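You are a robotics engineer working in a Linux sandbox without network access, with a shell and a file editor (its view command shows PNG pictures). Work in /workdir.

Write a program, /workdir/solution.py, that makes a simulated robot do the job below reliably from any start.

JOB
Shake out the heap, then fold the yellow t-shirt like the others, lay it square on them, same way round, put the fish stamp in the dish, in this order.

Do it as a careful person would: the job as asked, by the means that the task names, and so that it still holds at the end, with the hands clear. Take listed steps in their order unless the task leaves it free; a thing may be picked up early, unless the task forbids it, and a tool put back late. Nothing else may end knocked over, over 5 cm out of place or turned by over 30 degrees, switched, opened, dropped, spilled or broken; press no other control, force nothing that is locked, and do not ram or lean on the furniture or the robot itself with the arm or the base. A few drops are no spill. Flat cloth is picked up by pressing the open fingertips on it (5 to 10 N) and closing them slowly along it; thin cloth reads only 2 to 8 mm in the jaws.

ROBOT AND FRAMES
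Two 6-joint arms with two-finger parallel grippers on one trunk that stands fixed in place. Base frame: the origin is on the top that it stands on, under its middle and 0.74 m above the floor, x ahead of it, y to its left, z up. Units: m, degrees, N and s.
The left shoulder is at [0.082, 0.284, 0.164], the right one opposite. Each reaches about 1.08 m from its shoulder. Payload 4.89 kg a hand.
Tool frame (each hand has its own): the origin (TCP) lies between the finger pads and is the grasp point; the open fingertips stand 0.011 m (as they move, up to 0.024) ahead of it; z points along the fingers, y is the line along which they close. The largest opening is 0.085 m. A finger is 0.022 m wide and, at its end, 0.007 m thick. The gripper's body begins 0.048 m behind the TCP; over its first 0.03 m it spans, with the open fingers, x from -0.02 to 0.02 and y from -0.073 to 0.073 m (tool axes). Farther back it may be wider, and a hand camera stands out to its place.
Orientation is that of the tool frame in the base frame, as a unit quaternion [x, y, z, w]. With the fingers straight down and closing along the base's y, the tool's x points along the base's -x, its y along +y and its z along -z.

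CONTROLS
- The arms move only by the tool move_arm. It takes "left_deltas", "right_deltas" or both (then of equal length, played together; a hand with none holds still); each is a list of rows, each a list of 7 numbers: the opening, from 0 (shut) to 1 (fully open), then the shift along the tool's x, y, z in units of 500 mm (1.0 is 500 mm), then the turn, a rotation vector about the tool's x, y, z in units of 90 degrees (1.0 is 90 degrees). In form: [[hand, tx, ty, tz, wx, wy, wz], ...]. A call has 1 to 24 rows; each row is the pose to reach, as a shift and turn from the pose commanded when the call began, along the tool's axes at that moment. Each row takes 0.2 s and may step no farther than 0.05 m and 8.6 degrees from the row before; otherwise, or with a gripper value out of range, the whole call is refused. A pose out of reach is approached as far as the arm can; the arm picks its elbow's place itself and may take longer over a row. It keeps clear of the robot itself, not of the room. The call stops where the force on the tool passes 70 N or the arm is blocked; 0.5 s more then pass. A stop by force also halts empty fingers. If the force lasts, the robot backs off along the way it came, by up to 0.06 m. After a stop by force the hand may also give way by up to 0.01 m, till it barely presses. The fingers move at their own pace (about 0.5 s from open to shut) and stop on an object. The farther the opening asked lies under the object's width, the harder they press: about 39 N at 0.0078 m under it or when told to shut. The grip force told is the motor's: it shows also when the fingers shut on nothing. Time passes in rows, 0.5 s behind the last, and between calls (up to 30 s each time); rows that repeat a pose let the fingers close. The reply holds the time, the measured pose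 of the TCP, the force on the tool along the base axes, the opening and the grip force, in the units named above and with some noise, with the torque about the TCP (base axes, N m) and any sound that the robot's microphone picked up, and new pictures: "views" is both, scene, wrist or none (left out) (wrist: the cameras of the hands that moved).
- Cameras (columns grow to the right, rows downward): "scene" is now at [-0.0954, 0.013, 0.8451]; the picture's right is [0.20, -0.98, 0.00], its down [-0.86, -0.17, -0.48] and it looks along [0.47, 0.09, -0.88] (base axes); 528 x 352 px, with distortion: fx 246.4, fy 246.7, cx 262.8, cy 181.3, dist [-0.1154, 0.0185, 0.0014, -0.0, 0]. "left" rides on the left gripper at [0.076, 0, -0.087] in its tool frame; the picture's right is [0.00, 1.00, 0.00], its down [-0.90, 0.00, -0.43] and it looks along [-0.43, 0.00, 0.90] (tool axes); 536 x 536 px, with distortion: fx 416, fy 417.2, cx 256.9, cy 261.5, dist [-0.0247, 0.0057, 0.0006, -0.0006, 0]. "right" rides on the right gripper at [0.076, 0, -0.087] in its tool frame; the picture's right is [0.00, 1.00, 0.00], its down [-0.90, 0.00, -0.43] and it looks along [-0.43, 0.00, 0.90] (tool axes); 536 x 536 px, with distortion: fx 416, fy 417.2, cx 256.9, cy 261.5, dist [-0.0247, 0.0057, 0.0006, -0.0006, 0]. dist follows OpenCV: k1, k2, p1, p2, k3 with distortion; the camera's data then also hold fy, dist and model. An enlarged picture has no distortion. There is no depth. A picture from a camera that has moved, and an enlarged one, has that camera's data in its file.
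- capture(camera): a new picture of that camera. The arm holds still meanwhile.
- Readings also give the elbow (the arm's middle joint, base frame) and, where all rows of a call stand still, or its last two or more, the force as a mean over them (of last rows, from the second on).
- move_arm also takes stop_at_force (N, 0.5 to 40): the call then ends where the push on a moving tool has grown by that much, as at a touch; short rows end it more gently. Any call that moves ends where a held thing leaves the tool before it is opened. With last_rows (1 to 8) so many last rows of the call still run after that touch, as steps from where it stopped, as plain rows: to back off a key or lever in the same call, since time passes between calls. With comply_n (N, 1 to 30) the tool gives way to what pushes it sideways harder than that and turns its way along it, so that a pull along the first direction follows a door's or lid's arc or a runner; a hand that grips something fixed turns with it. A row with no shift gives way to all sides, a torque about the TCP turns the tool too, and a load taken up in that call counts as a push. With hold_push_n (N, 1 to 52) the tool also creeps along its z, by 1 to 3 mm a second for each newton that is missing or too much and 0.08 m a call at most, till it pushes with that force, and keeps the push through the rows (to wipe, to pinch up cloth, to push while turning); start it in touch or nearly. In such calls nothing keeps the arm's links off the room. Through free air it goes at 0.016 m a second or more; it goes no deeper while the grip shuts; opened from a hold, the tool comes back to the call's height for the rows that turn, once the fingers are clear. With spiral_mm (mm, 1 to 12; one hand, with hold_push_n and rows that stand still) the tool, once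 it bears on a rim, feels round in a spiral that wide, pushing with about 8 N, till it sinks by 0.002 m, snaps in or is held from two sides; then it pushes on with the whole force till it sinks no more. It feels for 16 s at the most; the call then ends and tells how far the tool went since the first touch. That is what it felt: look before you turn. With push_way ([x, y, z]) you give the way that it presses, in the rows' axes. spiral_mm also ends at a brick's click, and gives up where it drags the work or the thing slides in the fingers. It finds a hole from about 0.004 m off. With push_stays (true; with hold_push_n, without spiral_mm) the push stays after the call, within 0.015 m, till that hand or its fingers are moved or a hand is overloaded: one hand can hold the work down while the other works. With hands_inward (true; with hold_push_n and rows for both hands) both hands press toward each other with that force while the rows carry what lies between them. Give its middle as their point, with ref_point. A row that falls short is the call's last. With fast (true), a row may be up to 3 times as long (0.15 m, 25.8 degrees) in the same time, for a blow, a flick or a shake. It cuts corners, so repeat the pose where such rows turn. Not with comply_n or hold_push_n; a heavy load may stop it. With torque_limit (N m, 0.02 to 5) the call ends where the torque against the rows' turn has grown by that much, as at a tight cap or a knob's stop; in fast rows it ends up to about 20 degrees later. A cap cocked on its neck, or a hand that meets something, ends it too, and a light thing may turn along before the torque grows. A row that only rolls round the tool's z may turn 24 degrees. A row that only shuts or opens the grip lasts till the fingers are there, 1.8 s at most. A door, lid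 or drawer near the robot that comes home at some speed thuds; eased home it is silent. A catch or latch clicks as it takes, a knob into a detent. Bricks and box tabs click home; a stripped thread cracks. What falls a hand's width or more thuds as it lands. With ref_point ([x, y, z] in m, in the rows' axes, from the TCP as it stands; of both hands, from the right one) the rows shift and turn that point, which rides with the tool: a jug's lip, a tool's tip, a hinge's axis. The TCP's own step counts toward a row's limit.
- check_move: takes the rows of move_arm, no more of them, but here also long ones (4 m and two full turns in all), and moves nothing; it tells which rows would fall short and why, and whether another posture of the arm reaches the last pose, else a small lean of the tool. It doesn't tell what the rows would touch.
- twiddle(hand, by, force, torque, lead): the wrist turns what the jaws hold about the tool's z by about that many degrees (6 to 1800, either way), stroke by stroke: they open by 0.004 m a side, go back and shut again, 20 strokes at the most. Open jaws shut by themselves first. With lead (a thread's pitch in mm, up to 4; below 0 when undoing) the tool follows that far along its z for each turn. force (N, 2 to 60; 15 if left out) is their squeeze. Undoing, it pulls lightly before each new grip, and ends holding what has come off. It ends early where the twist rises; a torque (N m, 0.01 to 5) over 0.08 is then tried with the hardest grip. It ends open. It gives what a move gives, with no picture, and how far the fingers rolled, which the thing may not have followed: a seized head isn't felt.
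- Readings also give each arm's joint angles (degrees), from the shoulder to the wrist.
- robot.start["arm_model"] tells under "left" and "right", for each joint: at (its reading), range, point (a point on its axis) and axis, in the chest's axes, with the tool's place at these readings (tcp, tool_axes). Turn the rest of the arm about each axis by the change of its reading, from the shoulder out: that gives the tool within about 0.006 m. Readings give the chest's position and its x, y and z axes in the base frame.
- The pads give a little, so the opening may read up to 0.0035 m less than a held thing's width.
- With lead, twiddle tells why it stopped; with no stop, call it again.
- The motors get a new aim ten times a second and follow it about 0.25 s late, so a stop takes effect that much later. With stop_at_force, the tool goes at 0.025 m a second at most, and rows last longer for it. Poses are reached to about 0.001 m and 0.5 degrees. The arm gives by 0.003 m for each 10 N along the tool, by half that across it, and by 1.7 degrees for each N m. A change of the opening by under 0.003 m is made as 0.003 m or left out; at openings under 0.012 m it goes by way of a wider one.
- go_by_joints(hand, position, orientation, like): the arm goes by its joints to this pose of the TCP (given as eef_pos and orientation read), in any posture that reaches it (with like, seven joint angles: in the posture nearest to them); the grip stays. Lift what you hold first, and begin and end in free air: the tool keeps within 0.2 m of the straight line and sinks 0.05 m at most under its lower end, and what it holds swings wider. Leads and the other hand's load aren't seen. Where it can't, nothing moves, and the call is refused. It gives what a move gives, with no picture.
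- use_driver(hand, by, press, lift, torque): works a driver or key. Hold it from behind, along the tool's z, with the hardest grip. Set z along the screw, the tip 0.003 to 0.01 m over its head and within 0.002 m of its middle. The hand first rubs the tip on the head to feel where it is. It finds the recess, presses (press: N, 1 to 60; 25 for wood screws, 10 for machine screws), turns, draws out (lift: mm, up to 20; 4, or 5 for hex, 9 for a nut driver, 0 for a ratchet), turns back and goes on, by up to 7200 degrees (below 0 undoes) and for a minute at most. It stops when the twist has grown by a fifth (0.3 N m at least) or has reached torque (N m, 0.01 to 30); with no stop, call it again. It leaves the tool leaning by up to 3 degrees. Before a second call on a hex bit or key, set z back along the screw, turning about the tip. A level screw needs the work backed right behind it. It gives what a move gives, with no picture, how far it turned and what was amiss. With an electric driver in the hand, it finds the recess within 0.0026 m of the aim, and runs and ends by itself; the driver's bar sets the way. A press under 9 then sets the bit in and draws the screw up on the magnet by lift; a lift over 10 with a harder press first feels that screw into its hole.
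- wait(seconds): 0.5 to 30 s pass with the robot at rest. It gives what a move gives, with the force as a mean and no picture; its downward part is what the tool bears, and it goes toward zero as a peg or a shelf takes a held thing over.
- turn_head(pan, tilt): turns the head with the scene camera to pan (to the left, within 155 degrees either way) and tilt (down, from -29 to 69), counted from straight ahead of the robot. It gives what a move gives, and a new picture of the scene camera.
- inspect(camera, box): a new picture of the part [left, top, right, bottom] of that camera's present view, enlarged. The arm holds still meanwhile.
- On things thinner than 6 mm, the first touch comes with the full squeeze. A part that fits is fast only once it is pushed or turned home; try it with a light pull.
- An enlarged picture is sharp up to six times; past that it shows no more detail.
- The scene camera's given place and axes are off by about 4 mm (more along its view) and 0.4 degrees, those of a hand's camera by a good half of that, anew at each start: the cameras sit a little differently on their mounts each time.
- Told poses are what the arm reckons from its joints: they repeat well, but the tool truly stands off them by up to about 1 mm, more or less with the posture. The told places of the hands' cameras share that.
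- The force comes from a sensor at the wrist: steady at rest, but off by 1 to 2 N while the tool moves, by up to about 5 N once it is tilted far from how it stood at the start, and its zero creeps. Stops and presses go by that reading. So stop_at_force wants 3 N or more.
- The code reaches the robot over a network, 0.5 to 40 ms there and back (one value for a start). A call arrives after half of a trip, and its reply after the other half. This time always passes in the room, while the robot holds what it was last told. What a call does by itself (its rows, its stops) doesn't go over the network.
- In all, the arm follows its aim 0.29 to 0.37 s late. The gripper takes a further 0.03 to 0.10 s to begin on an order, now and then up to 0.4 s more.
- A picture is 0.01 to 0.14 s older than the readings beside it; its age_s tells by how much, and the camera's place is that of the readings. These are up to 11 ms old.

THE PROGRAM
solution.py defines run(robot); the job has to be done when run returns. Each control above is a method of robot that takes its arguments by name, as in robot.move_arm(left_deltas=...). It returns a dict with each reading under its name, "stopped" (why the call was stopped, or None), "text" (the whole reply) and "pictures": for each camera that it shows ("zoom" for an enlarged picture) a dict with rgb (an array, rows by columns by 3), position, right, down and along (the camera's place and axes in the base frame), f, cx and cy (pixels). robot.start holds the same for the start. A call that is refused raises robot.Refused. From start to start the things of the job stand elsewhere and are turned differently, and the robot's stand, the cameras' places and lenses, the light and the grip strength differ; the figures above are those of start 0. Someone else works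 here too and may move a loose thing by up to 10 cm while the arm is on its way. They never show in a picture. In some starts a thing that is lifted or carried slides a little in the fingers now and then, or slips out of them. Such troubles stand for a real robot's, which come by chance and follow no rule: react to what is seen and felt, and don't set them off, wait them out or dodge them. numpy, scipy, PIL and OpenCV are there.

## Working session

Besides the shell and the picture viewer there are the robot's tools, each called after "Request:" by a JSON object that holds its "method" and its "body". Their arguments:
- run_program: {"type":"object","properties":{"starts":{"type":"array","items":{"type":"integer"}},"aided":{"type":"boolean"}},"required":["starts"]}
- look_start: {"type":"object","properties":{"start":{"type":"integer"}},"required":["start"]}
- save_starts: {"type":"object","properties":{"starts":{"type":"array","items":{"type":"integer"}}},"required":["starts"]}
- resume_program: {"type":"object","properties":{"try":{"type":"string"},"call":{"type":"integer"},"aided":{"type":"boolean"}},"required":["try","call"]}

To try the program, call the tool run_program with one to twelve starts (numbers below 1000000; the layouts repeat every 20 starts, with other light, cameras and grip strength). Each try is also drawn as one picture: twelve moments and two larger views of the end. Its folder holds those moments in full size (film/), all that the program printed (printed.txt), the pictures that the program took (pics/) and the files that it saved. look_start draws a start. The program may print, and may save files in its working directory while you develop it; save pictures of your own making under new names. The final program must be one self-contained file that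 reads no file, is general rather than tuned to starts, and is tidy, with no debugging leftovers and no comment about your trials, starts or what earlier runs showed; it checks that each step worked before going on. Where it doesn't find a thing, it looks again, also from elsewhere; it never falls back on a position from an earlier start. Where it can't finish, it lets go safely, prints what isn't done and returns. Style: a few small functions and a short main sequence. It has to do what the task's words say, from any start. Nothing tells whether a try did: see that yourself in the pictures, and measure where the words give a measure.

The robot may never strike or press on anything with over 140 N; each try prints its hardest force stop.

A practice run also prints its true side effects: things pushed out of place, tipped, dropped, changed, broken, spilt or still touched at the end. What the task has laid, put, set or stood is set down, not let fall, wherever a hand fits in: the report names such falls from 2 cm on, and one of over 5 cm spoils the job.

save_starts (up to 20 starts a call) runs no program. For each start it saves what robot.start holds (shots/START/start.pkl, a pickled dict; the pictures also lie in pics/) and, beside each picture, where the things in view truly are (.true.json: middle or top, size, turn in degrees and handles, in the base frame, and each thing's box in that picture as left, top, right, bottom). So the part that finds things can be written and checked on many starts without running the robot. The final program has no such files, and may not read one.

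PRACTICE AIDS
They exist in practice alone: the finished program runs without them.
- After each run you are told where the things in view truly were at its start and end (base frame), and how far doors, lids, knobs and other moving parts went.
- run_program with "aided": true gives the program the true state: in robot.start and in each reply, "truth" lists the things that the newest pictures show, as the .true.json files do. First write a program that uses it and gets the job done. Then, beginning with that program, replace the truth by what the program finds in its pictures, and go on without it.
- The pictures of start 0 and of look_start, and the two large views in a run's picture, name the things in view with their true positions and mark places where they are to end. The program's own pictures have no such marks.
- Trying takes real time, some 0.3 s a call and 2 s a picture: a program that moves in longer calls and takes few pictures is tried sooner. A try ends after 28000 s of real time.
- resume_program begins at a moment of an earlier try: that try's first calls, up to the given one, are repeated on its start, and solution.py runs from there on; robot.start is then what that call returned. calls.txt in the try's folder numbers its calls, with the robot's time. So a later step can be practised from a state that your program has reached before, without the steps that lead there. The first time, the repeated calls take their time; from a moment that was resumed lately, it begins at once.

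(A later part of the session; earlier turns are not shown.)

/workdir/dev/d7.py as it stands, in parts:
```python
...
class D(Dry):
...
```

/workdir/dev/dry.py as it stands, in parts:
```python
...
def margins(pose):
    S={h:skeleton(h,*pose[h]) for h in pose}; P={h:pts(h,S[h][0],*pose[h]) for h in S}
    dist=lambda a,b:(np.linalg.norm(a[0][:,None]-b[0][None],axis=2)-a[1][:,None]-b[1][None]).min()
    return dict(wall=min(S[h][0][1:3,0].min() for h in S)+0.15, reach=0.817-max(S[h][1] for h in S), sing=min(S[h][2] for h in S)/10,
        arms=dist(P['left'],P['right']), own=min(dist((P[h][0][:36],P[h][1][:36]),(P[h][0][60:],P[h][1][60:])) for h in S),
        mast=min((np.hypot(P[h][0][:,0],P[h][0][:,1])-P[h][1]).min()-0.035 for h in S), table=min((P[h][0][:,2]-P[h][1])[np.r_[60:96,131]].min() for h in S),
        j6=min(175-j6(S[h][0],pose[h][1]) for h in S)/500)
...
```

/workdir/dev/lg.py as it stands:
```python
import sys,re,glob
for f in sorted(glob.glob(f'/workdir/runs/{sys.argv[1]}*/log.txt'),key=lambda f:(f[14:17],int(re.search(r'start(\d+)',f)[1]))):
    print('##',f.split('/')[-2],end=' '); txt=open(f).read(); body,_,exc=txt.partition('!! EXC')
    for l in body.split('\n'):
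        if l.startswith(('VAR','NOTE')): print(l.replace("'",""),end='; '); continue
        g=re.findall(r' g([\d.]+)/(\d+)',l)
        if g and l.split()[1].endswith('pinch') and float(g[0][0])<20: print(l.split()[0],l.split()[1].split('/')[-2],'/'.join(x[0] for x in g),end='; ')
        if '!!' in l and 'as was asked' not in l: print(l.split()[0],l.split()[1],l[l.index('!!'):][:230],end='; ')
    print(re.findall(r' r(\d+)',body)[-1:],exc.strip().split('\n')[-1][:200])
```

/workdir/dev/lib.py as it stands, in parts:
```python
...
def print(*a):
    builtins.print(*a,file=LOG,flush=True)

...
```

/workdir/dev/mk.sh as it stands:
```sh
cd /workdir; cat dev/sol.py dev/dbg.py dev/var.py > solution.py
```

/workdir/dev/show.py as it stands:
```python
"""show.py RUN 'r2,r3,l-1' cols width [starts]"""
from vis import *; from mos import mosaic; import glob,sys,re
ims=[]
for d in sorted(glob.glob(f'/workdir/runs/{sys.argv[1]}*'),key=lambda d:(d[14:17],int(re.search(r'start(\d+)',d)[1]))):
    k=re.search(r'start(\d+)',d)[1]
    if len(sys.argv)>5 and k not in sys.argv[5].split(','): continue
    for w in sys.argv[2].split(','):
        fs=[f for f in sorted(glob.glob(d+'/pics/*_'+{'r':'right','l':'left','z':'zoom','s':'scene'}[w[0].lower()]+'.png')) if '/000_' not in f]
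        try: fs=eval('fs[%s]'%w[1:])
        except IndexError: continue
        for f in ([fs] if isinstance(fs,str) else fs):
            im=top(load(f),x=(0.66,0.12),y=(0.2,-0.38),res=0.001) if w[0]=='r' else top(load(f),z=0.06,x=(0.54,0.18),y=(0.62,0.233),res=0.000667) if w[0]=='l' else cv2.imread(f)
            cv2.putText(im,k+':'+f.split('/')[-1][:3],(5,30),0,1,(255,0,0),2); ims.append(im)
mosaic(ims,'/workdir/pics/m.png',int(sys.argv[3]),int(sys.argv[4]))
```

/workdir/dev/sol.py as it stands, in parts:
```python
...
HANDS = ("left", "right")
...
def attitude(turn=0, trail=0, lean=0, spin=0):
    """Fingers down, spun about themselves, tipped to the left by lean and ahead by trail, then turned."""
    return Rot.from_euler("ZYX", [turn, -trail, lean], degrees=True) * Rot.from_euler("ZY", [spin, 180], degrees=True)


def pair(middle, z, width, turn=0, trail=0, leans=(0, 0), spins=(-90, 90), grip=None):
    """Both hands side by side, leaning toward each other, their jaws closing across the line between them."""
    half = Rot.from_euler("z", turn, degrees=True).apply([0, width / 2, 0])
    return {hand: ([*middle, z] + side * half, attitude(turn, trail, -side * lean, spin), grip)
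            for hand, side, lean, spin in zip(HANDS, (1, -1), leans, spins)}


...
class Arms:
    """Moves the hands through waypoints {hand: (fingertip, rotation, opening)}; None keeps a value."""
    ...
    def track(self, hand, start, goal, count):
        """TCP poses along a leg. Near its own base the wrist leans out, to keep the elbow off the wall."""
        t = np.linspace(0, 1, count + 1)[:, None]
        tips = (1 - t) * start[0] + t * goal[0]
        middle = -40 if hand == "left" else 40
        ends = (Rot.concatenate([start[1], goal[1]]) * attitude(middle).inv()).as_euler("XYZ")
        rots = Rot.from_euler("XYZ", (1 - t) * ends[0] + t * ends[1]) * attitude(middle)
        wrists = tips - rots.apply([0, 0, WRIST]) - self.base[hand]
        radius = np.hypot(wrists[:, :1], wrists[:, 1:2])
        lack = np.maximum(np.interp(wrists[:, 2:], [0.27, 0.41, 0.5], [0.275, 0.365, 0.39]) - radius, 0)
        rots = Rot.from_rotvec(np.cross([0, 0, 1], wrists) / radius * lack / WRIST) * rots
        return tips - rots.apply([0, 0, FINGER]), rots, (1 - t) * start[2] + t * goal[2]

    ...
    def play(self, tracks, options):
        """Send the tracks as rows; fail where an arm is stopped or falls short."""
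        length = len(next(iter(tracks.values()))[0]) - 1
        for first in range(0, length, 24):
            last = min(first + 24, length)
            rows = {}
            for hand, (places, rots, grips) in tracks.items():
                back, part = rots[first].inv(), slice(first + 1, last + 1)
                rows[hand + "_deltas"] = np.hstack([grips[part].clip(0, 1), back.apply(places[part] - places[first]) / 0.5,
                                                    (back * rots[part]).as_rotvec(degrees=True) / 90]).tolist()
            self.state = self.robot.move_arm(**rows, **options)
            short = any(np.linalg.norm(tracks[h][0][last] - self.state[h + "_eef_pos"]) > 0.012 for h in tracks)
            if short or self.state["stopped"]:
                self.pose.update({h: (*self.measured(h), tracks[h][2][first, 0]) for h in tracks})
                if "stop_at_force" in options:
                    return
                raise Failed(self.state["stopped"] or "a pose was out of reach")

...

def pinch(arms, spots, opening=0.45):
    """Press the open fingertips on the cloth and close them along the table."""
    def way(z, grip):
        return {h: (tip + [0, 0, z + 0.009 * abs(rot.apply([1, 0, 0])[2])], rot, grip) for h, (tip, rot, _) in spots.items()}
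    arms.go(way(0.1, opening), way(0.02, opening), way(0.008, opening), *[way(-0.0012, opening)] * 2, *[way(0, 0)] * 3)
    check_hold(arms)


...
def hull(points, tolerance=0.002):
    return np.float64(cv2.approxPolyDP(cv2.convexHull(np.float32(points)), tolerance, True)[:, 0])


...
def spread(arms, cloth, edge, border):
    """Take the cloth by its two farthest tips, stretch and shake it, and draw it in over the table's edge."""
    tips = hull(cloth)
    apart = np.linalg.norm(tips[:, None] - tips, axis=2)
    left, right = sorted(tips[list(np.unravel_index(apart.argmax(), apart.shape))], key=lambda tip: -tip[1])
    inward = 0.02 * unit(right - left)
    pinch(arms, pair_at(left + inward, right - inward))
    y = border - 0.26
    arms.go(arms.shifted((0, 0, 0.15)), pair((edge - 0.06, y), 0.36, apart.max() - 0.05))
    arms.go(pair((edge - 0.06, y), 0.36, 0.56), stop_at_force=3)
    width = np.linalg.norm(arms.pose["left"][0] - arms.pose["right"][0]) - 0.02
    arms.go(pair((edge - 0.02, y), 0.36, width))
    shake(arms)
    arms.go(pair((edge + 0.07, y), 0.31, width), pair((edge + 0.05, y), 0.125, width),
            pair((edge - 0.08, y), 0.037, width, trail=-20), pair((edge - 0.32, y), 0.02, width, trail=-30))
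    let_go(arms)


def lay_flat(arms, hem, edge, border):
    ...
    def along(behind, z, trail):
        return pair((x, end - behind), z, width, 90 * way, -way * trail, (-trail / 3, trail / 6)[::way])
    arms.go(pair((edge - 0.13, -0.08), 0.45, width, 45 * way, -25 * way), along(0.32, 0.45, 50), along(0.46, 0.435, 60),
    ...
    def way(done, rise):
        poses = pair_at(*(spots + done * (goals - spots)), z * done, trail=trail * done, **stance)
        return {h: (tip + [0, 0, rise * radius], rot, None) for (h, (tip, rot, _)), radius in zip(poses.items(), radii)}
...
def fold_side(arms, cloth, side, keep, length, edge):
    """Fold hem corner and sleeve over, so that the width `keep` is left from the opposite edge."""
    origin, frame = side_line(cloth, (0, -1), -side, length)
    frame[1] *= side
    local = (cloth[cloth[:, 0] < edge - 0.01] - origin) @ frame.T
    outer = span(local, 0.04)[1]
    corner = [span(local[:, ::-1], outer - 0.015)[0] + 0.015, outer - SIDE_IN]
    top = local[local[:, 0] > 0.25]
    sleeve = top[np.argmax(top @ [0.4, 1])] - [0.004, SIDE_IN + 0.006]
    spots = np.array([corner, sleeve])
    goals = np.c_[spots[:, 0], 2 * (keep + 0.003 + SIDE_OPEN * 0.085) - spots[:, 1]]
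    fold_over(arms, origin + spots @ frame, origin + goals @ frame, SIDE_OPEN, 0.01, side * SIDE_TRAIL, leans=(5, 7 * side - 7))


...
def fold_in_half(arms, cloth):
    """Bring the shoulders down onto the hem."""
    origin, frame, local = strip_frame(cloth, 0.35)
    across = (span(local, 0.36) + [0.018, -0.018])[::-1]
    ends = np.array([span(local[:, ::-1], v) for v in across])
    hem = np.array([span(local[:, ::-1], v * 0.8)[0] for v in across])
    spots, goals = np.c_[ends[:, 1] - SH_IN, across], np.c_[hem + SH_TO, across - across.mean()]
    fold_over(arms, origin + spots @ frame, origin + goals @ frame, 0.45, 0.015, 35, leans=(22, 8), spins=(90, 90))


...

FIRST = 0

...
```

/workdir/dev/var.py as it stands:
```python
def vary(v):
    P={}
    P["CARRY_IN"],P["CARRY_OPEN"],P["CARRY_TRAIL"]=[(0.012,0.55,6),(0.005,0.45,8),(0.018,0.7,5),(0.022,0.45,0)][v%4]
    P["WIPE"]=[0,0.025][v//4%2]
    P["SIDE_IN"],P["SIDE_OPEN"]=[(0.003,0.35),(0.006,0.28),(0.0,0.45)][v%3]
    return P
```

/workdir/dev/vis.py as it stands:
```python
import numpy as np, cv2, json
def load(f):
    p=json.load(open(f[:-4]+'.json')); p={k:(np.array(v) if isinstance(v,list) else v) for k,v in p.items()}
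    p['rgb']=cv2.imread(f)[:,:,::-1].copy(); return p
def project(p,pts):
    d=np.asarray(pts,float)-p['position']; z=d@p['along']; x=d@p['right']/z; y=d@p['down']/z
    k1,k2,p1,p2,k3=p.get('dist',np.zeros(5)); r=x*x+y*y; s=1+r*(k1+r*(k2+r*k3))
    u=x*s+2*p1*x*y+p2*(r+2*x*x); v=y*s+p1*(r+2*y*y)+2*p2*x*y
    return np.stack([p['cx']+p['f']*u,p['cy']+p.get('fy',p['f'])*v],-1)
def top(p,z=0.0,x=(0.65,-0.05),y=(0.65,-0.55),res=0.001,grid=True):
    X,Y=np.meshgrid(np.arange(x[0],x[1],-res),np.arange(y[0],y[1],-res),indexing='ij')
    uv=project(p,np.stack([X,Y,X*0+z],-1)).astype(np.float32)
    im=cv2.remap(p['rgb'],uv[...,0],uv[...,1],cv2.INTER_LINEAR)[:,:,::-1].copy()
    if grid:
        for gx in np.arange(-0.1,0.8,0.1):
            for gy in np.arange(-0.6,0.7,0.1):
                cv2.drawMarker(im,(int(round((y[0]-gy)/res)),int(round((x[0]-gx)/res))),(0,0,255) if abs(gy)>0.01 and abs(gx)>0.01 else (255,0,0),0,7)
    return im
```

```bash
cd /workdir && cat > dev/d9.py <<'E'
import sys; sys.path.insert(0,'/workdir/dev')
from d7 import *; import itertools
from sol import pair
r=D(0,lambda:[]); A=sol.Arms(r)
def M(p):
    q={}
    for h,(t,ro,g) in p.items():
        a,b,_=A.track(h,(t,ro,0),(t,ro,0),1); q[h]=(a[0],b[0])
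    return margins(q)
for way in(1,-1):
  out=[]
  for T,l,rr,x in itertools.product((50,60,70,80),(-30,-20,-10,0,10),(-10,0,10,20),(0.37,0.39)):
    ms=[M(pair((x,end-b),z,0.3,90*way,-way*T*k,(l*k,rr*k)[::way])) for end in(0.09,) for b,z,k in((0.32,0.45,0.83),(0.4,0.44,0.92),(0.46,0.435,1),(0.40,0.375,1),(0.31,0.28,0.87),(0.22,0.185,0.75))]
    m={k:min(a[k] for a in ms) for k in ms[0]}; m['j6']+=0.03; m['wall']+=0.02
    out.append((round(min(m.values()),3),min(m,key=m.get),T,l,rr,x))
  print(way,sorted(out)[::-1][:14])
E
python3 dev/d9.py | sed 's/np.float64//g'
```

```text
1 [((0.034), 'arms', 80, -20, 0, 0.37), ((0.03), 'arms', 80, -20, 0, 0.39), ((0.03), 'arms', 70, -20, 0, 0.37), ((0.03), 'arms', 60, -10, 0, 0.37), ((0.03), 'arms', 50, -30, 10, 0.37), ((0.029), 'arms', 80, -30, 0, 0.37), ((0.029), 'arms', 70, -10, 0, 0.39), ((0.029), 'arms', 70, -10, 0, 0.37), ((0.029), 'arms', 70, -30, 0, 0.37), ((0.029), 'arms', 60, -20, 0, 0.37), ((0.029), 'arms', 50, -10, 0, 0.37), ((0.028), 'arms', 70, 10, -10, 0.37), ((0.028), 'arms', 60, -30, 10, 0.37), ((0.027), 'arms', 70, 0, -10, 0.37)]
-1 [((0.074), 'wall', 60, -10, -10, 0.37), ((0.074), 'sing', 60, -10, -10, 0.39), ((0.073), 'sing', 70, -10, -10, 0.37), ((0.071), 'sing', 70, -10, -10, 0.39), ((0.071), 'sing', 60, -10, 0, 0.37), ((0.07), 'sing', 60, -10, 0, 0.39), ((0.067), 'sing', 80, -10, -10, 0.37), ((0.067), 'sing', 70, 0, -10, 0.37), ((0.066), 'sing', 80, 0, -10, 0.37), ((0.066), 'sing', 80, -10, -10, 0.39), ((0.065), 'sing', 70, 0, -10, 0.39), ((0.063), 'sing', 80, 0, -10, 0.39), ((0.063), 'sing', 70, 0, 0, 0.37), ((0.063), 'sing', 70, -10, 0, 0.37)]
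```

```bash
cd /workdir && python3 - <<'E'
s=open('dev/d9.py').read()
s=s.replace("for way in(1,-1)","for way in(1,)").replace("T,l,rr,x in itertools.product((50,60,70,80),(-30,-20,-10,0,10),(-10,0,10,20),(0.37,0.39))","T,l,rr,x in itertools.product((40,50,60),(-20,-10,0),(-10,0,10),(-135,-120,-105,-75,-60,-45))")
s=s.replace("pair((x,end-b)","pair((0.37,end-b)").replace("(l*k,rr*k)[::way])","(l*k,rr*k)[::way],(-90+(x+90)*k,90))")
open('dev/d9.py','w').write(s)
E
python3 dev/d9.py | sed 's/np.float64//g'
```

```text
1 [((0.045), 'arms', 60, -10, 0, -135), ((0.042), 'arms', 50, 0, 0, -135), ((0.04), 'arms', 50, -10, 0, -135), ((0.039), 'arms', 40, 0, 0, -135), ((0.038), 'arms', 60, 0, -10, -135), ((0.038), 'arms', 60, -20, 0, -135), ((0.037), 'arms', 60, -10, 0, -120), ((0.037), 'arms', 40, -10, 0, -135), ((0.035), 'arms', 60, 0, 0, -135), ((0.035), 'arms', 60, -20, 0, -120), ((0.035), 'arms', 50, 0, 0, -120), ((0.034), 'arms', 60, 0, 0, -120), ((0.034), 'arms', 60, -20, 0, -60), ((0.034), 'arms', 50, 0, -10, -135)]
```

```bash
cd /workdir && python3 - <<'E'
s=open('dev/d9.py').read()
s=s[:s.index('for way')]+'''
from scipy.optimize import differential_evolution as de
N='base shoulder upper elbow fore w1 w2 w3 body fingers cam'.split()
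def ev(T,T2,l,rr,x=0.37,turn=90,sp=0):
    ms=[]
    for b,z,k in((0.32,0.45,0.83),(0.4,0.44,0.92),(0.46,0.435,1),(0.40,0.375,1),(0.31,0.28,0.87),(0.22,0.185,0.75)):
        a=pair((x,0.09-b),z,0.285,turn,-T*k,(l*k,rr*k),(-90+sp*k,90)); a['right']=pair((x,0.09-b),z,0.285,turn,-T2*k,(l*k,rr*k))['right']; ms.append(M(a))
    m={k:min(a[k] for a in ms) for k in ms[0]}; m['j6']+=0.03; m['wall']+=0.02
    return round(min(m.values()),3),min(m,key=m.get)
out=[(*ev(*p),*p) for p in itertools.product((40,55,70),(-20,0,20,40),(-30,-15,0),(0,15,30))]
print(sorted(out)[::-1][:20])
'''
open('dev/d9.py','w').write(s)
E
python3 dev/d9.py | sed 's/np.float64//g'
```

```text
[((0.047), 'j6', 70, 40, -15, 0), ((0.047), 'j6', 55, 40, -15, 0), ((0.042), 'arms', 70, 40, 0, 0), ((0.039), 'sing', 70, 40, -30, 15), ((0.039), 'sing', 70, 40, -30, 0), ((0.039), 'arms', 55, 40, 0, 0), ((0.038), 'arms', 55, 40, -30, 15), ((0.032), 'j6', 70, 20, -30, 15), ((0.032), 'j6', 55, 20, -30, 15), ((0.032), 'j6', 40, 20, -30, 15), ((0.031), 'j6', 70, -20, -30, 15), ((0.03), 'arms', 40, 40, 0, 0), ((0.026), 'j6', 70, 0, -15, 0), ((0.026), 'j6', 70, 0, -30, 0), ((0.026), 'j6', 55, 0, -15, 0), ((0.026), 'j6', 55, 0, -30, 0), ((0.026), 'j6', 40, 0, -15, 0), ((0.026), 'j6', 40, 0, -30, 0), ((0.025), 'j6', 70, 0, -30, 15), ((0.025), 'j6', 55, 0, -30, 15)]
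```

```bash
cd /workdir && python3 - <<'E'
s=open('dev/sol.py').read()
def rep(a,b):
    global s
    assert a in s,a
    s=s.replace(a,b)
rep('''attitude(turn, trail, -side * lean, spin), grip)
            for hand, side, lean, spin in zip(HANDS, (1, -1), leans, spins)}''','''attitude(turn, ahead, -side * lean, spin), grip)
            for hand, side, ahead, lean, spin in zip(HANDS, (1, -1), np.broadcast_to(trail, 2), leans, spins)}''')
rep('-way * trail, (-trail / 3, trail / 6)[::way])','-way * trail * np.array([1, 0.7])[::way], (-trail / 4, 0)[::way])')
rep('leans=(22, 8)','leans=(28, 2)')
rep('way(0.1, opening), way(0.02','way(clear, opening), way(0.02')
rep('def pinch(arms, spots, opening=0.45):','def pinch(arms, spots, opening=0.45, clear=0.06):')
rep('right - inward))','right - inward), clear=0.12)')
rep('7 * side - 7','10 * side - 10')
rep('[0.275, 0.365, 0.39]','[0.285, 0.365, 0.39]')
open('dev/sol.py','w').write(s)
E
cat > dev/dr.sh <<'E'
cd /workdir; for a in "8 0" "3 0" "3 1" "2 1"; do echo -n "== $a: "; python3 dev/d7.py $a | awk 'NF>4' | cut -d' ' -f1,2,5- | tr '\n' ';'; echo; done
E
sh dev/dr.sh
```

```text
== 8 0: 12 lay_flat j6 0.030@17;14 let_go wall 0.029@3;15 pinch wall 0.035@0;22 fold_over mast 0.034@19;23 let_go mast 0.032@1;
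== 3 0: 12 lay_flat j6 0.021@17;14 let_go wall 0.032@3;18 pinch wall 0.022@4;21 pinch reach 0.017@14 arms 0.033@12;
== 3 1: 12 lay_flat reach 0.034@19;13 lay_flat j6 0.029@11;14 let_go j6 0.028@3;18 pinch wall 0.022@4;21 pinch reach 0.017@14 arms 0.033@12;
== 2 1: 13 lay_flat j6 0.024@11;14 let_go j6 0.023@3;21 pinch reach 0.035@14;
```

```bash
cd /workdir && python3 - <<'E'
s=open('dev/sol.py').read()
s=s.replace('''                if "stop_at_force" in options:''','''                if "stop_at_force" in options or LAX:''').replace("FIRST = 0","FIRST, LAX = 0, True")
open('dev/sol.py','w').write(s)
E
sh dev/mk.sh; python3 -c "import solution"
```

```text
(no output)
```

Request:
{"method": "run_program", "body": {"starts": [0,1,2,3,4,5,6,7], "aided": true}}

```text
start 0: the program ran to its end; ended at 91 s after 35 calls; force stops 0; side effects: st tee is still touched; picture: runs/010_start0/film.png
truly, at the start (base frame, m): yellow t-shirt middle [0.433, -0.096, 0.032], its own corners (two of the hem, then the upper outer ends) [[0.354, -0.1, 0.001], [0.426, -0.091, 0.001], [0.482, -0.194, 0.001], [0.378, -0.019, 0.001]], the middle of its top edge [0.517, -0.118, 0.005], 21% lying open; fish stamp middle [0.276, 0.21, 0.023], turned 90.0 degrees; dish top [0.416, 0.21, 0.013], turned 90.0 degrees; folded yellow t-shirt middle [0.371, 0.415, 0.04], turned 91.0 degrees; folded yellow t-shirt middle [0.361, 0.411, 0.019], turned 89.0 degrees; dish middle [0.416, 0.21, 0.017], turned 90.0 degrees; shirt board middle [0.366, 0.345, 0.005], turned 90.0 degrees
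truly, at the end (base frame, m): yellow t-shirt middle [0.403, -0.12, 0.007], its own corners (two of the hem, then the upper outer ends) [[0.346, 0.105, 0.015], [0.46, 0.102, 0.027], [0.503, -0.222, 0.024], [0.438, -0.204, 0.02]], the middle of its top edge [0.4, -0.317, 0.003], 61% lying open; fish stamp middle [0.276, 0.21, 0.023], turned 90.0 degrees; dish top [0.416, 0.21, 0.013], turned 90.0 degrees

start 1: the program ran to its end; ended at 120 s after 46 calls; force stops 0; side effects: none; picture: runs/010_start1/film.png
truly, at the start (base frame, m): yellow t-shirt middle [0.433, -0.096, 0.032], its own corners (two of the hem, then the upper outer ends) [[0.354, -0.1, 0.001], [0.426, -0.091, 0.001], [0.482, -0.194, 0.001], [0.378, -0.019, 0.001]], the middle of its top edge [0.517, -0.118, 0.005], 21% lying open; fish stamp middle [0.272, 0.213, 0.023], turned 94.0 degrees; dish top [0.412, 0.222, 0.013], turned 94.0 degrees; dish middle [0.412, 0.222, 0.017], turned 94.0 degrees; folded yellow t-shirt middle [0.353, 0.423, 0.04], turned 95.0 degrees; shirt board middle [0.353, 0.354, 0.005], turned 94.0 degrees; folded yellow t-shirt middle [0.341, 0.416, 0.019], turned 93.0 degrees
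truly, at the end (base frame, m): yellow t-shirt middle [0.456, 0.407, 0.035], its own corners (two of the hem, then the upper outer ends) [[0.261, 0.355, 0.069], [0.267, 0.495, 0.068], [0.581, 0.514, -0.034], [0.501, 0.389, 0.029]], the middle of its top edge [0.555, 0.318, 0.002], 49% lying open; fish stamp middle [0.272, 0.213, 0.023], turned 94.0 degrees; dish top [0.412, 0.222, 0.013], turned 94.0 degrees; folded yellow t-shirt middle [0.353, 0.423, 0.04], turned 95.0 degrees; folded yellow t-shirt middle [0.341, 0.416, 0.019], turned 93.0 degrees; shirt board middle [0.353, 0.354, 0.005], turned 94.0 degrees; dish middle [0.412, 0.222, 0.017], turned 94.0 degrees
solution.py:326: RuntimeWarning: Mean of empty slice.
  frame = axes(axis * np.sign((fish.mean(0) - box.mean(0)) @ axis))
  ret = um.true_divide(

start 2: the program ran to its end; ended at 76 s after 30 calls; force stops 0; side effects: st tee is still touched; picture: runs/010_start2/film.png
truly, at the start (base frame, m): yellow t-shirt middle [0.427, -0.114, 0.032], its own corners (two of the hem, then the upper outer ends) [[0.506, -0.11, 0.001], [0.434, -0.119, 0.001], [0.378, -0.016, 0.001], [0.482, -0.191, 0.001]], the middle of its top edge [0.343, -0.092, 0.005], 20% lying open; fish stamp middle [0.265, 0.221, 0.023], turned 96.0 degrees; dish top [0.404, 0.235, 0.013], turned 96.0 degrees; dish middle [0.404, 0.235, 0.017], turned 96.0 degrees; shirt board middle [0.341, 0.364, 0.005], turned 96.0 degrees
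truly, at the end (base frame, m): yellow t-shirt middle [0.37, -0.096, 0.005], its own corners (two of the hem, then the upper outer ends) [[0.221, 0.127, 0.002], [0.5, 0.129, 0.023], [0.523, -0.218, 0.008], [0.168, -0.184, 0.001]], the middle of its top edge [0.388, -0.293, 0.002], 86% lying open; fish stamp middle [0.265, 0.221, 0.023], turned 96.0 degrees; dish top [0.404, 0.235, 0.013], turned 96.0 degrees; dish middle [0.404, 0.235, 0.017], turned 96.0 degrees; shirt board middle [0.341, 0.364, 0.005], turned 96.0 degrees; folded yellow t-shirt middle [0.327, 0.425, 0.019], turned 94.0 degrees; folded yellow t-shirt middle [0.339, 0.434, 0.04], turned 97.0 degrees

start 3: the program ran to its end; ended at 122 s after 47 calls; force stops 0; side effects: none; picture: runs/010_start3/film.png
truly, at the start (base frame, m): yellow t-shirt middle [0.427, -0.114, 0.032], its own corners (two of the hem, then the upper outer ends) [[0.506, -0.11, 0.001], [0.434, -0.119, 0.001], [0.378, -0.016, 0.001], [0.482, -0.191, 0.001]], the middle of its top edge [0.343, -0.092, 0.005], 20% lying open; fish stamp middle [0.211, 0.265, 0.023], turned 72.0 degrees; dish top [0.344, 0.221, 0.013], turned 72.0 degrees; dish middle [0.344, 0.221, 0.017], turned 72.0 degrees; folded yellow t-shirt middle [0.365, 0.43, 0.04], turned 73.0 degrees; shirt board middle [0.339, 0.365, 0.005], turned 72.0 degrees; folded yellow t-shirt middle [0.356, 0.428, 0.019], turned 70.0 degrees
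truly, at the end (base frame, m): yellow t-shirt middle [0.387, 0.405, 0.062], its own corners (two of the hem, then the upper outer ends) [[0.262, 0.394, 0.069], [0.319, 0.524, 0.067], [0.338, 0.545, 0.071], [0.451, 0.391, 0.061]], the middle of its top edge [0.312, 0.365, 0.082], 32% lying open; fish stamp middle [0.211, 0.265, 0.023], turned 72.0 degrees; dish top [0.344, 0.221, 0.013], turned 72.0 degrees; folded yellow t-shirt middle [0.365, 0.43, 0.04], turned 73.0 degrees; folded yellow t-shirt middle [0.356, 0.428, 0.019], turned 70.0 degrees; shirt board middle [0.339, 0.365, 0.005], turned 72.0 degrees; dish middle [0.344, 0.221, 0.017], turned 72.0 degrees

start 4: the program ran to its end; ended at 90 s after 35 calls; force stops 0; side effects: st tee is still touched; picture: runs/010_start4/film.png
truly, at the start (base frame, m): yellow t-shirt middle [0.433, -0.096, 0.032], its own corners (two of the hem, then the upper outer ends) [[0.354, -0.1, 0.001], [0.426, -0.091, 0.001], [0.482, -0.194, 0.001], [0.378, -0.019, 0.001]], the middle of its top edge [0.517, -0.118, 0.005], 21% lying open; fish stamp middle [0.25, 0.221, 0.023], turned 88.0 degrees; dish top [0.39, 0.215, 0.013], turned 88.0 degrees; folded yellow t-shirt middle [0.353, 0.422, 0.04], turned 89.0 degrees; folded yellow t-shirt middle [0.343, 0.42, 0.019], turned 86.0 degrees; shirt board middle [0.345, 0.352, 0.005], turned 88.0 degrees; dish middle [0.39, 0.215, 0.017], turned 88.0 degrees
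truly, at the end (base frame, m): yellow t-shirt middle [0.388, -0.115, 0.007], its own corners (two of the hem, then the upper outer ends) [[0.325, 0.108, 0.02], [0.454, 0.11, 0.018], [0.497, -0.228, 0.014], [0.367, -0.197, 0.033]], the middle of its top edge [0.384, -0.314, 0.002], 60% lying open; fish stamp middle [0.25, 0.221, 0.023], turned 88.0 degrees; dish top [0.39, 0.215, 0.013], turned 88.0 degrees

start 5: the program ran to its end; ended at 90 s after 35 calls; force stops 0; side effects: st tee is still touched; picture: runs/010_start5/film.png
truly, at the start (base frame, m): yellow t-shirt middle [0.433, -0.096, 0.032], its own corners (two of the hem, then the upper outer ends) [[0.354, -0.1, 0.001], [0.426, -0.091, 0.001], [0.482, -0.194, 0.001], [0.378, -0.019, 0.001]], the middle of its top edge [0.517, -0.118, 0.005], 21% lying open; fish stamp middle [0.272, 0.241, 0.023], turned 86.0 degrees; dish top [0.412, 0.231, 0.013], turned 86.0 degrees; folded yellow t-shirt middle [0.381, 0.438, 0.04], turned 87.0 degrees; folded yellow t-shirt middle [0.371, 0.438, 0.019], turned 85.0 degrees; shirt board middle [0.371, 0.369, 0.005], turned 86.0 degrees; dish middle [0.412, 0.231, 0.017], turned 86.0 degrees
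truly, at the end (base frame, m): yellow t-shirt middle [0.402, -0.095, 0.007], its own corners (two of the hem, then the upper outer ends) [[0.333, 0.129, 0.017], [0.462, 0.128, 0.016], [0.518, -0.203, 0.006], [0.386, -0.162, 0.02]], the middle of its top edge [0.398, -0.291, 0.006], 62% lying open; fish stamp middle [0.272, 0.241, 0.023], turned 86.0 degrees; dish top [0.412, 0.231, 0.013], turned 86.0 degrees; dish middle [0.412, 0.231, 0.017], turned 86.0 degrees

start 6: the program ran to its end; ended at 63 s after 26 calls; force stops 0; side effects: st tee is still touched; picture: runs/010_start6/film.png
truly, at the start (base frame, m): yellow t-shirt middle [0.427, -0.114, 0.032], its own corners (two of the hem, then the upper outer ends) [[0.506, -0.11, 0.001], [0.434, -0.119, 0.001], [0.378, -0.016, 0.001], [0.482, -0.191, 0.001]], the middle of its top edge [0.343, -0.092, 0.005], 20% lying open; fish stamp middle [0.261, 0.236, 0.023], turned 83.0 degrees; dish top [0.4, 0.219, 0.013], turned 83.0 degrees; dish middle [0.4, 0.219, 0.017], turned 83.0 degrees; shirt board middle [0.367, 0.359, 0.005], turned 83.0 degrees; folded yellow t-shirt middle [0.381, 0.427, 0.04], turned 84.0 degrees
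truly, at the end (base frame, m): yellow t-shirt middle [0.386, -0.109, 0.002], its own corners (two of the hem, then the upper outer ends) [[0.22, 0.113, 0.011], [0.533, 0.115, 0.001], [0.584, -0.216, -0.037], [0.152, -0.229, 0.005]], the middle of its top edge [0.399, -0.305, 0.002], 96% lying open; fish stamp middle [0.261, 0.236, 0.023], turned 83.0 degrees; dish top [0.4, 0.219, 0.013], turned 83.0 degrees; dish middle [0.4, 0.219, 0.017], turned 83.0 degrees; shirt board middle [0.367, 0.359, 0.005], turned 83.0 degrees; folded yellow t-shirt middle [0.371, 0.43, 0.019], turned 81.0 degrees; folded yellow t-shirt middle [0.381, 0.427, 0.04], turned 84.0 degrees

start 7: the program ran to its end; ended at 122 s after 48 calls; force stops 0; side effects: none; picture: runs/010_start7/film.png
truly, at the start (base frame, m): yellow t-shirt middle [0.427, -0.114, 0.032], its own corners (two of the hem, then the upper outer ends) [[0.506, -0.11, 0.001], [0.434, -0.119, 0.001], [0.378, -0.016, 0.001], [0.482, -0.191, 0.001]], the middle of its top edge [0.343, -0.092, 0.005], 20% lying open; fish stamp middle [0.266, 0.211, 0.023], turned 95.0 degrees; dish top [0.405, 0.223, 0.013], turned 95.0 degrees; dish middle [0.405, 0.223, 0.017], turned 95.0 degrees; shirt board middle [0.344, 0.354, 0.005], turned 95.0 degrees
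truly, at the end (base frame, m): yellow t-shirt middle [0.452, 0.4, 0.032], its own corners (two of the hem, then the upper outer ends) [[0.265, 0.374, 0.062], [0.257, 0.514, 0.057], [0.582, 0.419, -0.001], [0.505, 0.417, 0.04]], the middle of its top edge [0.605, 0.394, -0.034], 46% lying open; fish stamp middle [0.266, 0.211, 0.023], turned 95.0 degrees; dish top [0.405, 0.223, 0.013], turned 95.0 degrees; folded yellow t-shirt middle [0.343, 0.424, 0.04], turned 96.0 degrees; folded yellow t-shirt middle [0.331, 0.415, 0.019], turned 94.0 degrees; shirt board middle [0.344, 0.354, 0.005], turned 95.0 degrees; dish middle [0.405, 0.223, 0.017], turned 95.0 degrees
```

```bash
cd /workdir; python3 dev/lg.py 010 | cut -c1-700; python3 dev/show.py 010 'r3:' 6 330
```

```text
## 010_start0 VAR 0 {CARRY_IN: 0.012, CARRY_OPEN: 0.55, CARRY_TRAIL: 6, WIPE: 0, SIDE_IN: 0.003, SIDE_OPEN: 0.35}; 5 spread 4.9/2.9; 6 spread 4.9/2.9; 15 lay_flat 2.3/2.0; 25 fold_over 2.0/2.0; 30 fold_over 2.0/4.0; 35 fold_over 0.0/0.0; ['601'] <run_path>.Failed: a hand does not hold the shirt
## 010_start1 VAR 1 {CARRY_IN: 0.005, CARRY_OPEN: 0.45, CARRY_TRAIL: 8, WIPE: 0, SIDE_IN: 0.006, SIDE_OPEN: 0.28}; 5 spread 3.9/3.7; 6 spread 3.9/3.7; 15 lay_flat 2.3/2.1; 25 fold_over 2.1/3.2; 30 fold_over 2.1/5.3; 35 fold_over 2.8/2.1; 41 stack 3.2/3.2; ['730'] 
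## 010_start2 VAR 2 {CARRY_IN: 0.018, CARRY_OPEN: 0.7, CARRY_TRAIL: 5, WIPE: 0, SIDE_IN: 0.0, SIDE_OPEN: 0.45}; 5 spread 3.2/4.0; 14 lay_flat 1.9/1.9; 25 fold_over 2.4/3.2; 30 fold_over 0.0/2.4; ['490'] <run_path>.Failed: a hand does not hold the shirt
## 010_start3 VAR 3 {CARRY_IN: 0.022, CARRY_OPEN: 0.45, CARRY_TRAIL: 0, WIPE: 0, SIDE_IN: 0.003, SIDE_OPEN: 0.35}; 5 spread 3.3/3.3; 6 spread 3.3/3.3; 15 lay_flat 1.5/1.5; 26 fold_over 1.9/2.2; 31 fold_over 1.9/3.0; 36 fold_over 3.0/1.9; 42 stack 4.1/4.8; ['717'] 
## 010_start4 VAR 4 {CARRY_IN: 0.012, CARRY_OPEN: 0.55, CARRY_TRAIL: 6, WIPE: 0.025, SIDE_IN: 0.006, SIDE_OPEN: 0.28}; 5 spread 5.1/2.6; 6 spread 5.1/2.6; 15 lay_flat 2.6/1.6; 25 fold_over 1.9/1.9; 30 fold_over 4.8/4.8; 35 fold_over 1.9/0.0; ['558'] <run_path>.Failed: a hand does not hold the shirt
## 010_start5 VAR 5 {CARRY_IN: 0.005, CARRY_OPEN: 0.45, CARRY_TRAIL: 8, WIPE: 0.025, SIDE_IN: 0.0, SIDE_OPEN: 0.45}; 5 spread 2.8/2.4; 6 spread 2.8/2.4; 15 lay_flat 2.4/2.0; 25 fold_over 2.4/2.8; 30 fold_over 2.0/2.4; 35 fold_over 2.8/0.0; ['533'] <run_path>.Failed: a hand does not hold the shirt
## 010_start6 VAR 6 {CARRY_IN: 0.018, CARRY_OPEN: 0.7, CARRY_TRAIL: 5, WIPE: 0.025, SIDE_IN: 0.003, SIDE_OPEN: 0.35}; 5 spread 2.8/5.6; 6 spread 2.8/5.6; 15 lay_flat 1.5/1.5; 26 fold_over 0.0/2.4; ['419'] <run_path>.Failed: a hand does not hold the shirt
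## 010_start7 VAR 7 {CARRY_IN: 0.022, CARRY_OPEN: 0.45, CARRY_TRAIL: 0, WIPE: 0.025, SIDE_IN: 0.006, SIDE_OPEN: 0.28}; 5 spread 3.2/3.5; 6 spread 3.2/3.5; 15 lay_flat 1.9/1.9; 26 fold_over 2.4/2.4; 31 fold_over 1.9/2.4; 36 fold_over 2.9/1.6; 42 stack 3.5/2.9; ['719'] 
```

View /workdir/pics/m.png

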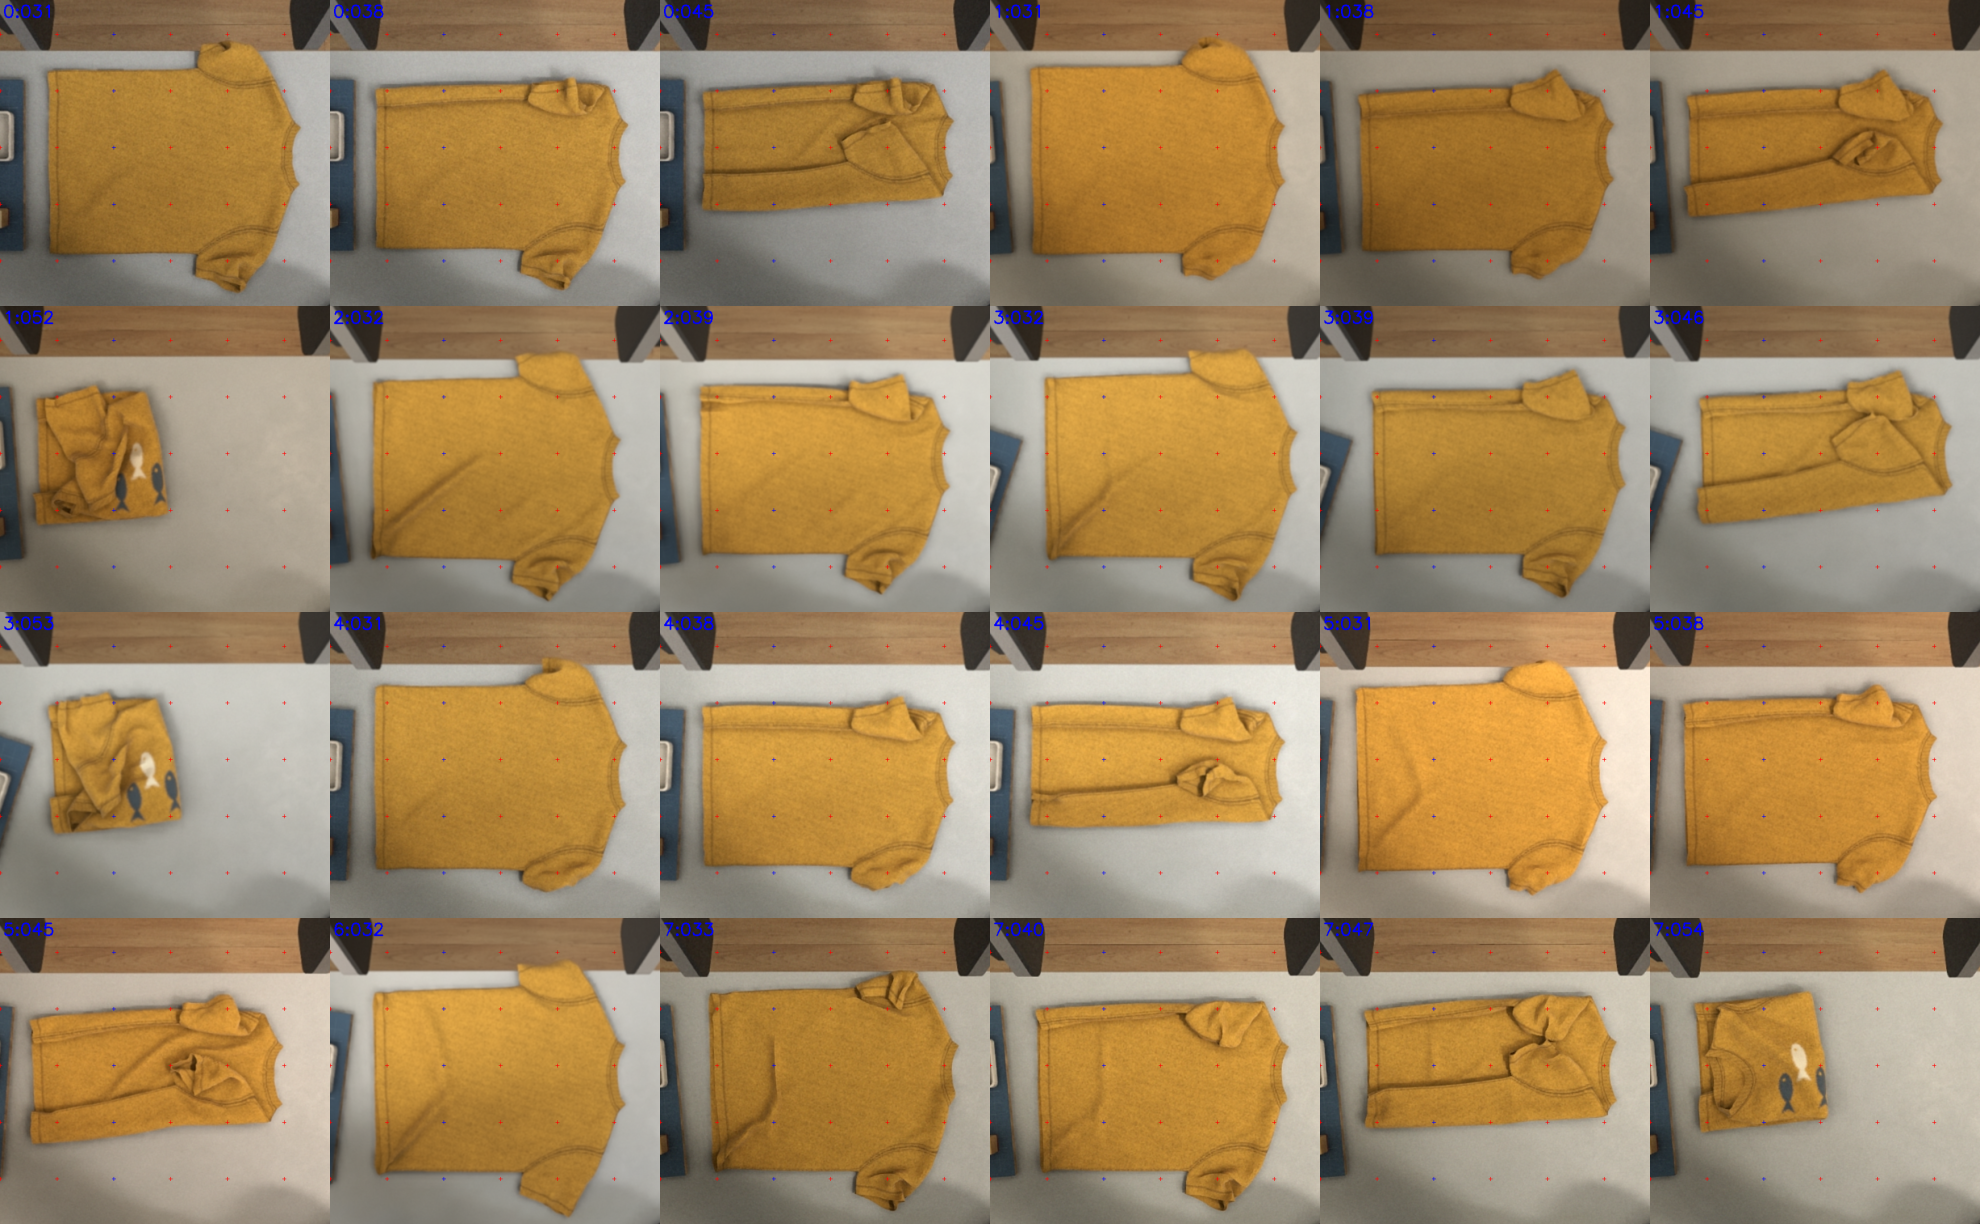

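```bash
cd /workdir && for k in 0 1 2 3 4 5 6 7; do grep -h "fold_over/pinch\|stack/pinch" runs/010_start$k/log.txt | sed 's/TRUE.*//; s/fold_over.pinch//' | cut -c1-190 | sed "s/^/$k: /"; done; ls runs/010_start7 runs/010_start7/film
```

```text
0: 25 fold_side/  t62.9 r486 |[0.5323, 0.1003, 0.0267] F[-1.7, -0.6, 7.1] g2.0/39 |[0.5519, -0.2536, 0.026] F[-1.3, 0.2, 5.9] g2.0/38 
0: 30 fold_side/  t76.4 r542 |[0.2262, 0.1023, 0.027] F[1.3, -0.2, 4.9] g2.0/39 |[0.1667, -0.1985, 0.0289] F[2.5, 0.2, 10.4] g4.0/15 
0: 35 fold_in_half/  t90.9 r601 |[0.5074, -0.2807, 0.0292] F[0.9, -0.1, 6.5] g0.0/27 |[0.3317, -0.2943, 0.028] F[-0.2, 0.5, 5.3] g0.0/31 
1: 25 fold_side/  t60.8 r427 |[0.5329, 0.1137, 0.027] F[-2.2, 0.4, 5.4] g2.1/21 |[0.5517, -0.2485, 0.0259] F[-1.2, -0.4, 5.9] g3.2/2 
1: 30 fold_side/  t73.9 r480 |[0.2211, 0.1061, 0.0271] F[1.1, 0.5, 3.5] g2.1/21 |[0.1954, -0.1864, 0.029] F[3.3, 0.2, 13.5] g5.3/3 
1: 35 fold_in_half/  t87.4 r549 |[0.5269, -0.2154, 0.0284] F[0.7, 0.6, 2.1] g2.8/21 |[0.3427, -0.3023, 0.0267] F[-0.9, 1.2, 8.1] g2.1/21 
1: 41 stack/pinch  t101.2 r615 |[0.4817, 0.1301, 0.0292] F[1.1, -0.9, 7.5] g3.2/21 |[0.2964, 0.1237, 0.0282] F[-0.2, -0.6, 7.9] g3.2/21 
2: 25 fold_side/  t62.4 r442 |[0.5257, 0.1079, 0.0262] F[-0.9, 1.1, 4.4] g2.4/27 |[0.5505, -0.2369, 0.0262] F[-0.4, 0.1, 3.7] g3.2/27 
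2: 30 fold_side/  t75.8 r490 |[0.2245, 0.1086, 0.0263] F[-0.2, 0.2, 3.2] g0.0/21 |[0.1669, -0.1784, 0.0279] F[0.7, -0.1, 6.1] g2.4/27 
3: 26 fold_side/  t63.5 r411 |[0.529, 0.0898, 0.0272] F[-0.3, 0.0, 6.3] g1.9/36 |[0.5509, -0.265, 0.0267] F[-1.0, 0.0, 5.2] g2.2/4 
3: 31 fold_side/  t78.5 r464 |[0.2267, 0.0869, 0.027] F[0.3, -0.7, 4.8] g1.9/36 |[0.1602, -0.2147, 0.0283] F[0.6, -0.1, 4.7] g3.0/36 
3: 36 fold_in_half/  t93.3 r539 |[0.5338, -0.2354, 0.0282] F[0.4, 0.1, 5.2] g3.0/36 |[0.3478, -0.3207, 0.0279] F[-0.2, 1.9, 6.4] g1.9/36 
3: 42 stack/pinch  t107.9 r621 |[0.4862, 0.0886, 0.0296] F[0.6, -2.0, 9.6] g4.1/36 |[0.2894, 0.0811, 0.0317] F[-0.2, 2.5, 6.7] g4.8/36 
4: 25 fold_side/  t63.1 r432 |[0.5227, 0.1052, 0.0272] F[-1.5, -0.3, 7.6] g1.9/39 |[0.5463, -0.2458, 0.026] F[-0.1, 0.2, 5.2] g1.9/14 
4: 30 fold_side/  t76.2 r484 |[0.2236, 0.1051, 0.027] F[1.1, -1.1, 8.4] g4.8/4 |[0.1974, -0.2111, 0.0285] F[1.9, 0.7, 7.6] g4.8/4 
4: 35 fold_in_half/  t89.7 r558 |[0.49, -0.2838, 0.0271] F[-0.3, 0.0, 5.7] g1.9/39 |[0.3115, -0.2902, 0.0274] F[-1.1, 0.9, 8.0] g0.0/30 
5: 25 fold_side/  t63.4 r410 |[0.5247, 0.1213, 0.0267] F[0.8, -0.7, 2.4] g2.4/39 |[0.5498, -0.2305, 0.0264] F[-1.4, -0.1, 6.1] g2.8/16 
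5: 30 fold_side/  t76.5 r461 |[0.2127, 0.119, 0.0269] F[0.4, -1.0, 3.3] g2.0/39 |[0.1805, -0.1569, 0.0281] F[2.5, -0.5, 13.1] g2.4/39 
5: 35 fold_in_half/  t90.4 r533 |[0.5134, -0.2042, 0.0282] F[0.7, -1.4, 3.9] g2.8/39 |[0.3254, -0.2826, 0.0271] F[-1.6, 2.1, 10.4] g0.0/31 
6: 26 fold_side/  t63.1 r419 |[0.5288, 0.1099, 0.0265] F[-0.6, -0.8, 4.3] g0.0/29 |[0.5509, -0.2424, 0.0264] F[0.7, -0.1, 5.4] g2.4/9 
7: 26 fold_side/  t64.6 r451 |[0.523, 0.099, 0.0267] F[-0.8, 0.6, 5.9] g2.4/22 |[0.5462, -0.2491, 0.0266] F[0.6, 0.0, 7.0] g2.4/4 
7: 31 fold_side/  t78.8 r504 |[0.2259, 0.0957, 0.0269] F[0.4, 0.5, 3.8] g1.9/23 |[0.165, -0.1992, 0.0278] F[0.7, 0.6, 12.3] g2.4/23 
7: 36 fold_in_half/  t93.6 r563 |[0.515, -0.2748, 0.0291] F[1.1, 1.0, 9.3] g2.9/23 |[0.3315, -0.3055, 0.0271] F[-3.9, 2.3, 22.2] g1.6/24 
7: 42 stack/pinch  t107.9 r639 |[0.4918, 0.0965, 0.0301] F[0.5, -3.6, 11.3] g3.5/23 |[0.3068, 0.0771, 0.0284] F[-0.4, -1.2, 10.6] g2.9/23 
runs/010_start7:
calls.txt
film
film.png
log.txt
pics
printed.txt
solution.py

runs/010_start7/film:
00_0s.png
01_19s.png
02_26s.png
03_41s.png
04_48s.png
05_59s.png
06_65s.png
07_79s.png
08_94s.png
09_108s.png
10_116s.png
11_122s.png
```

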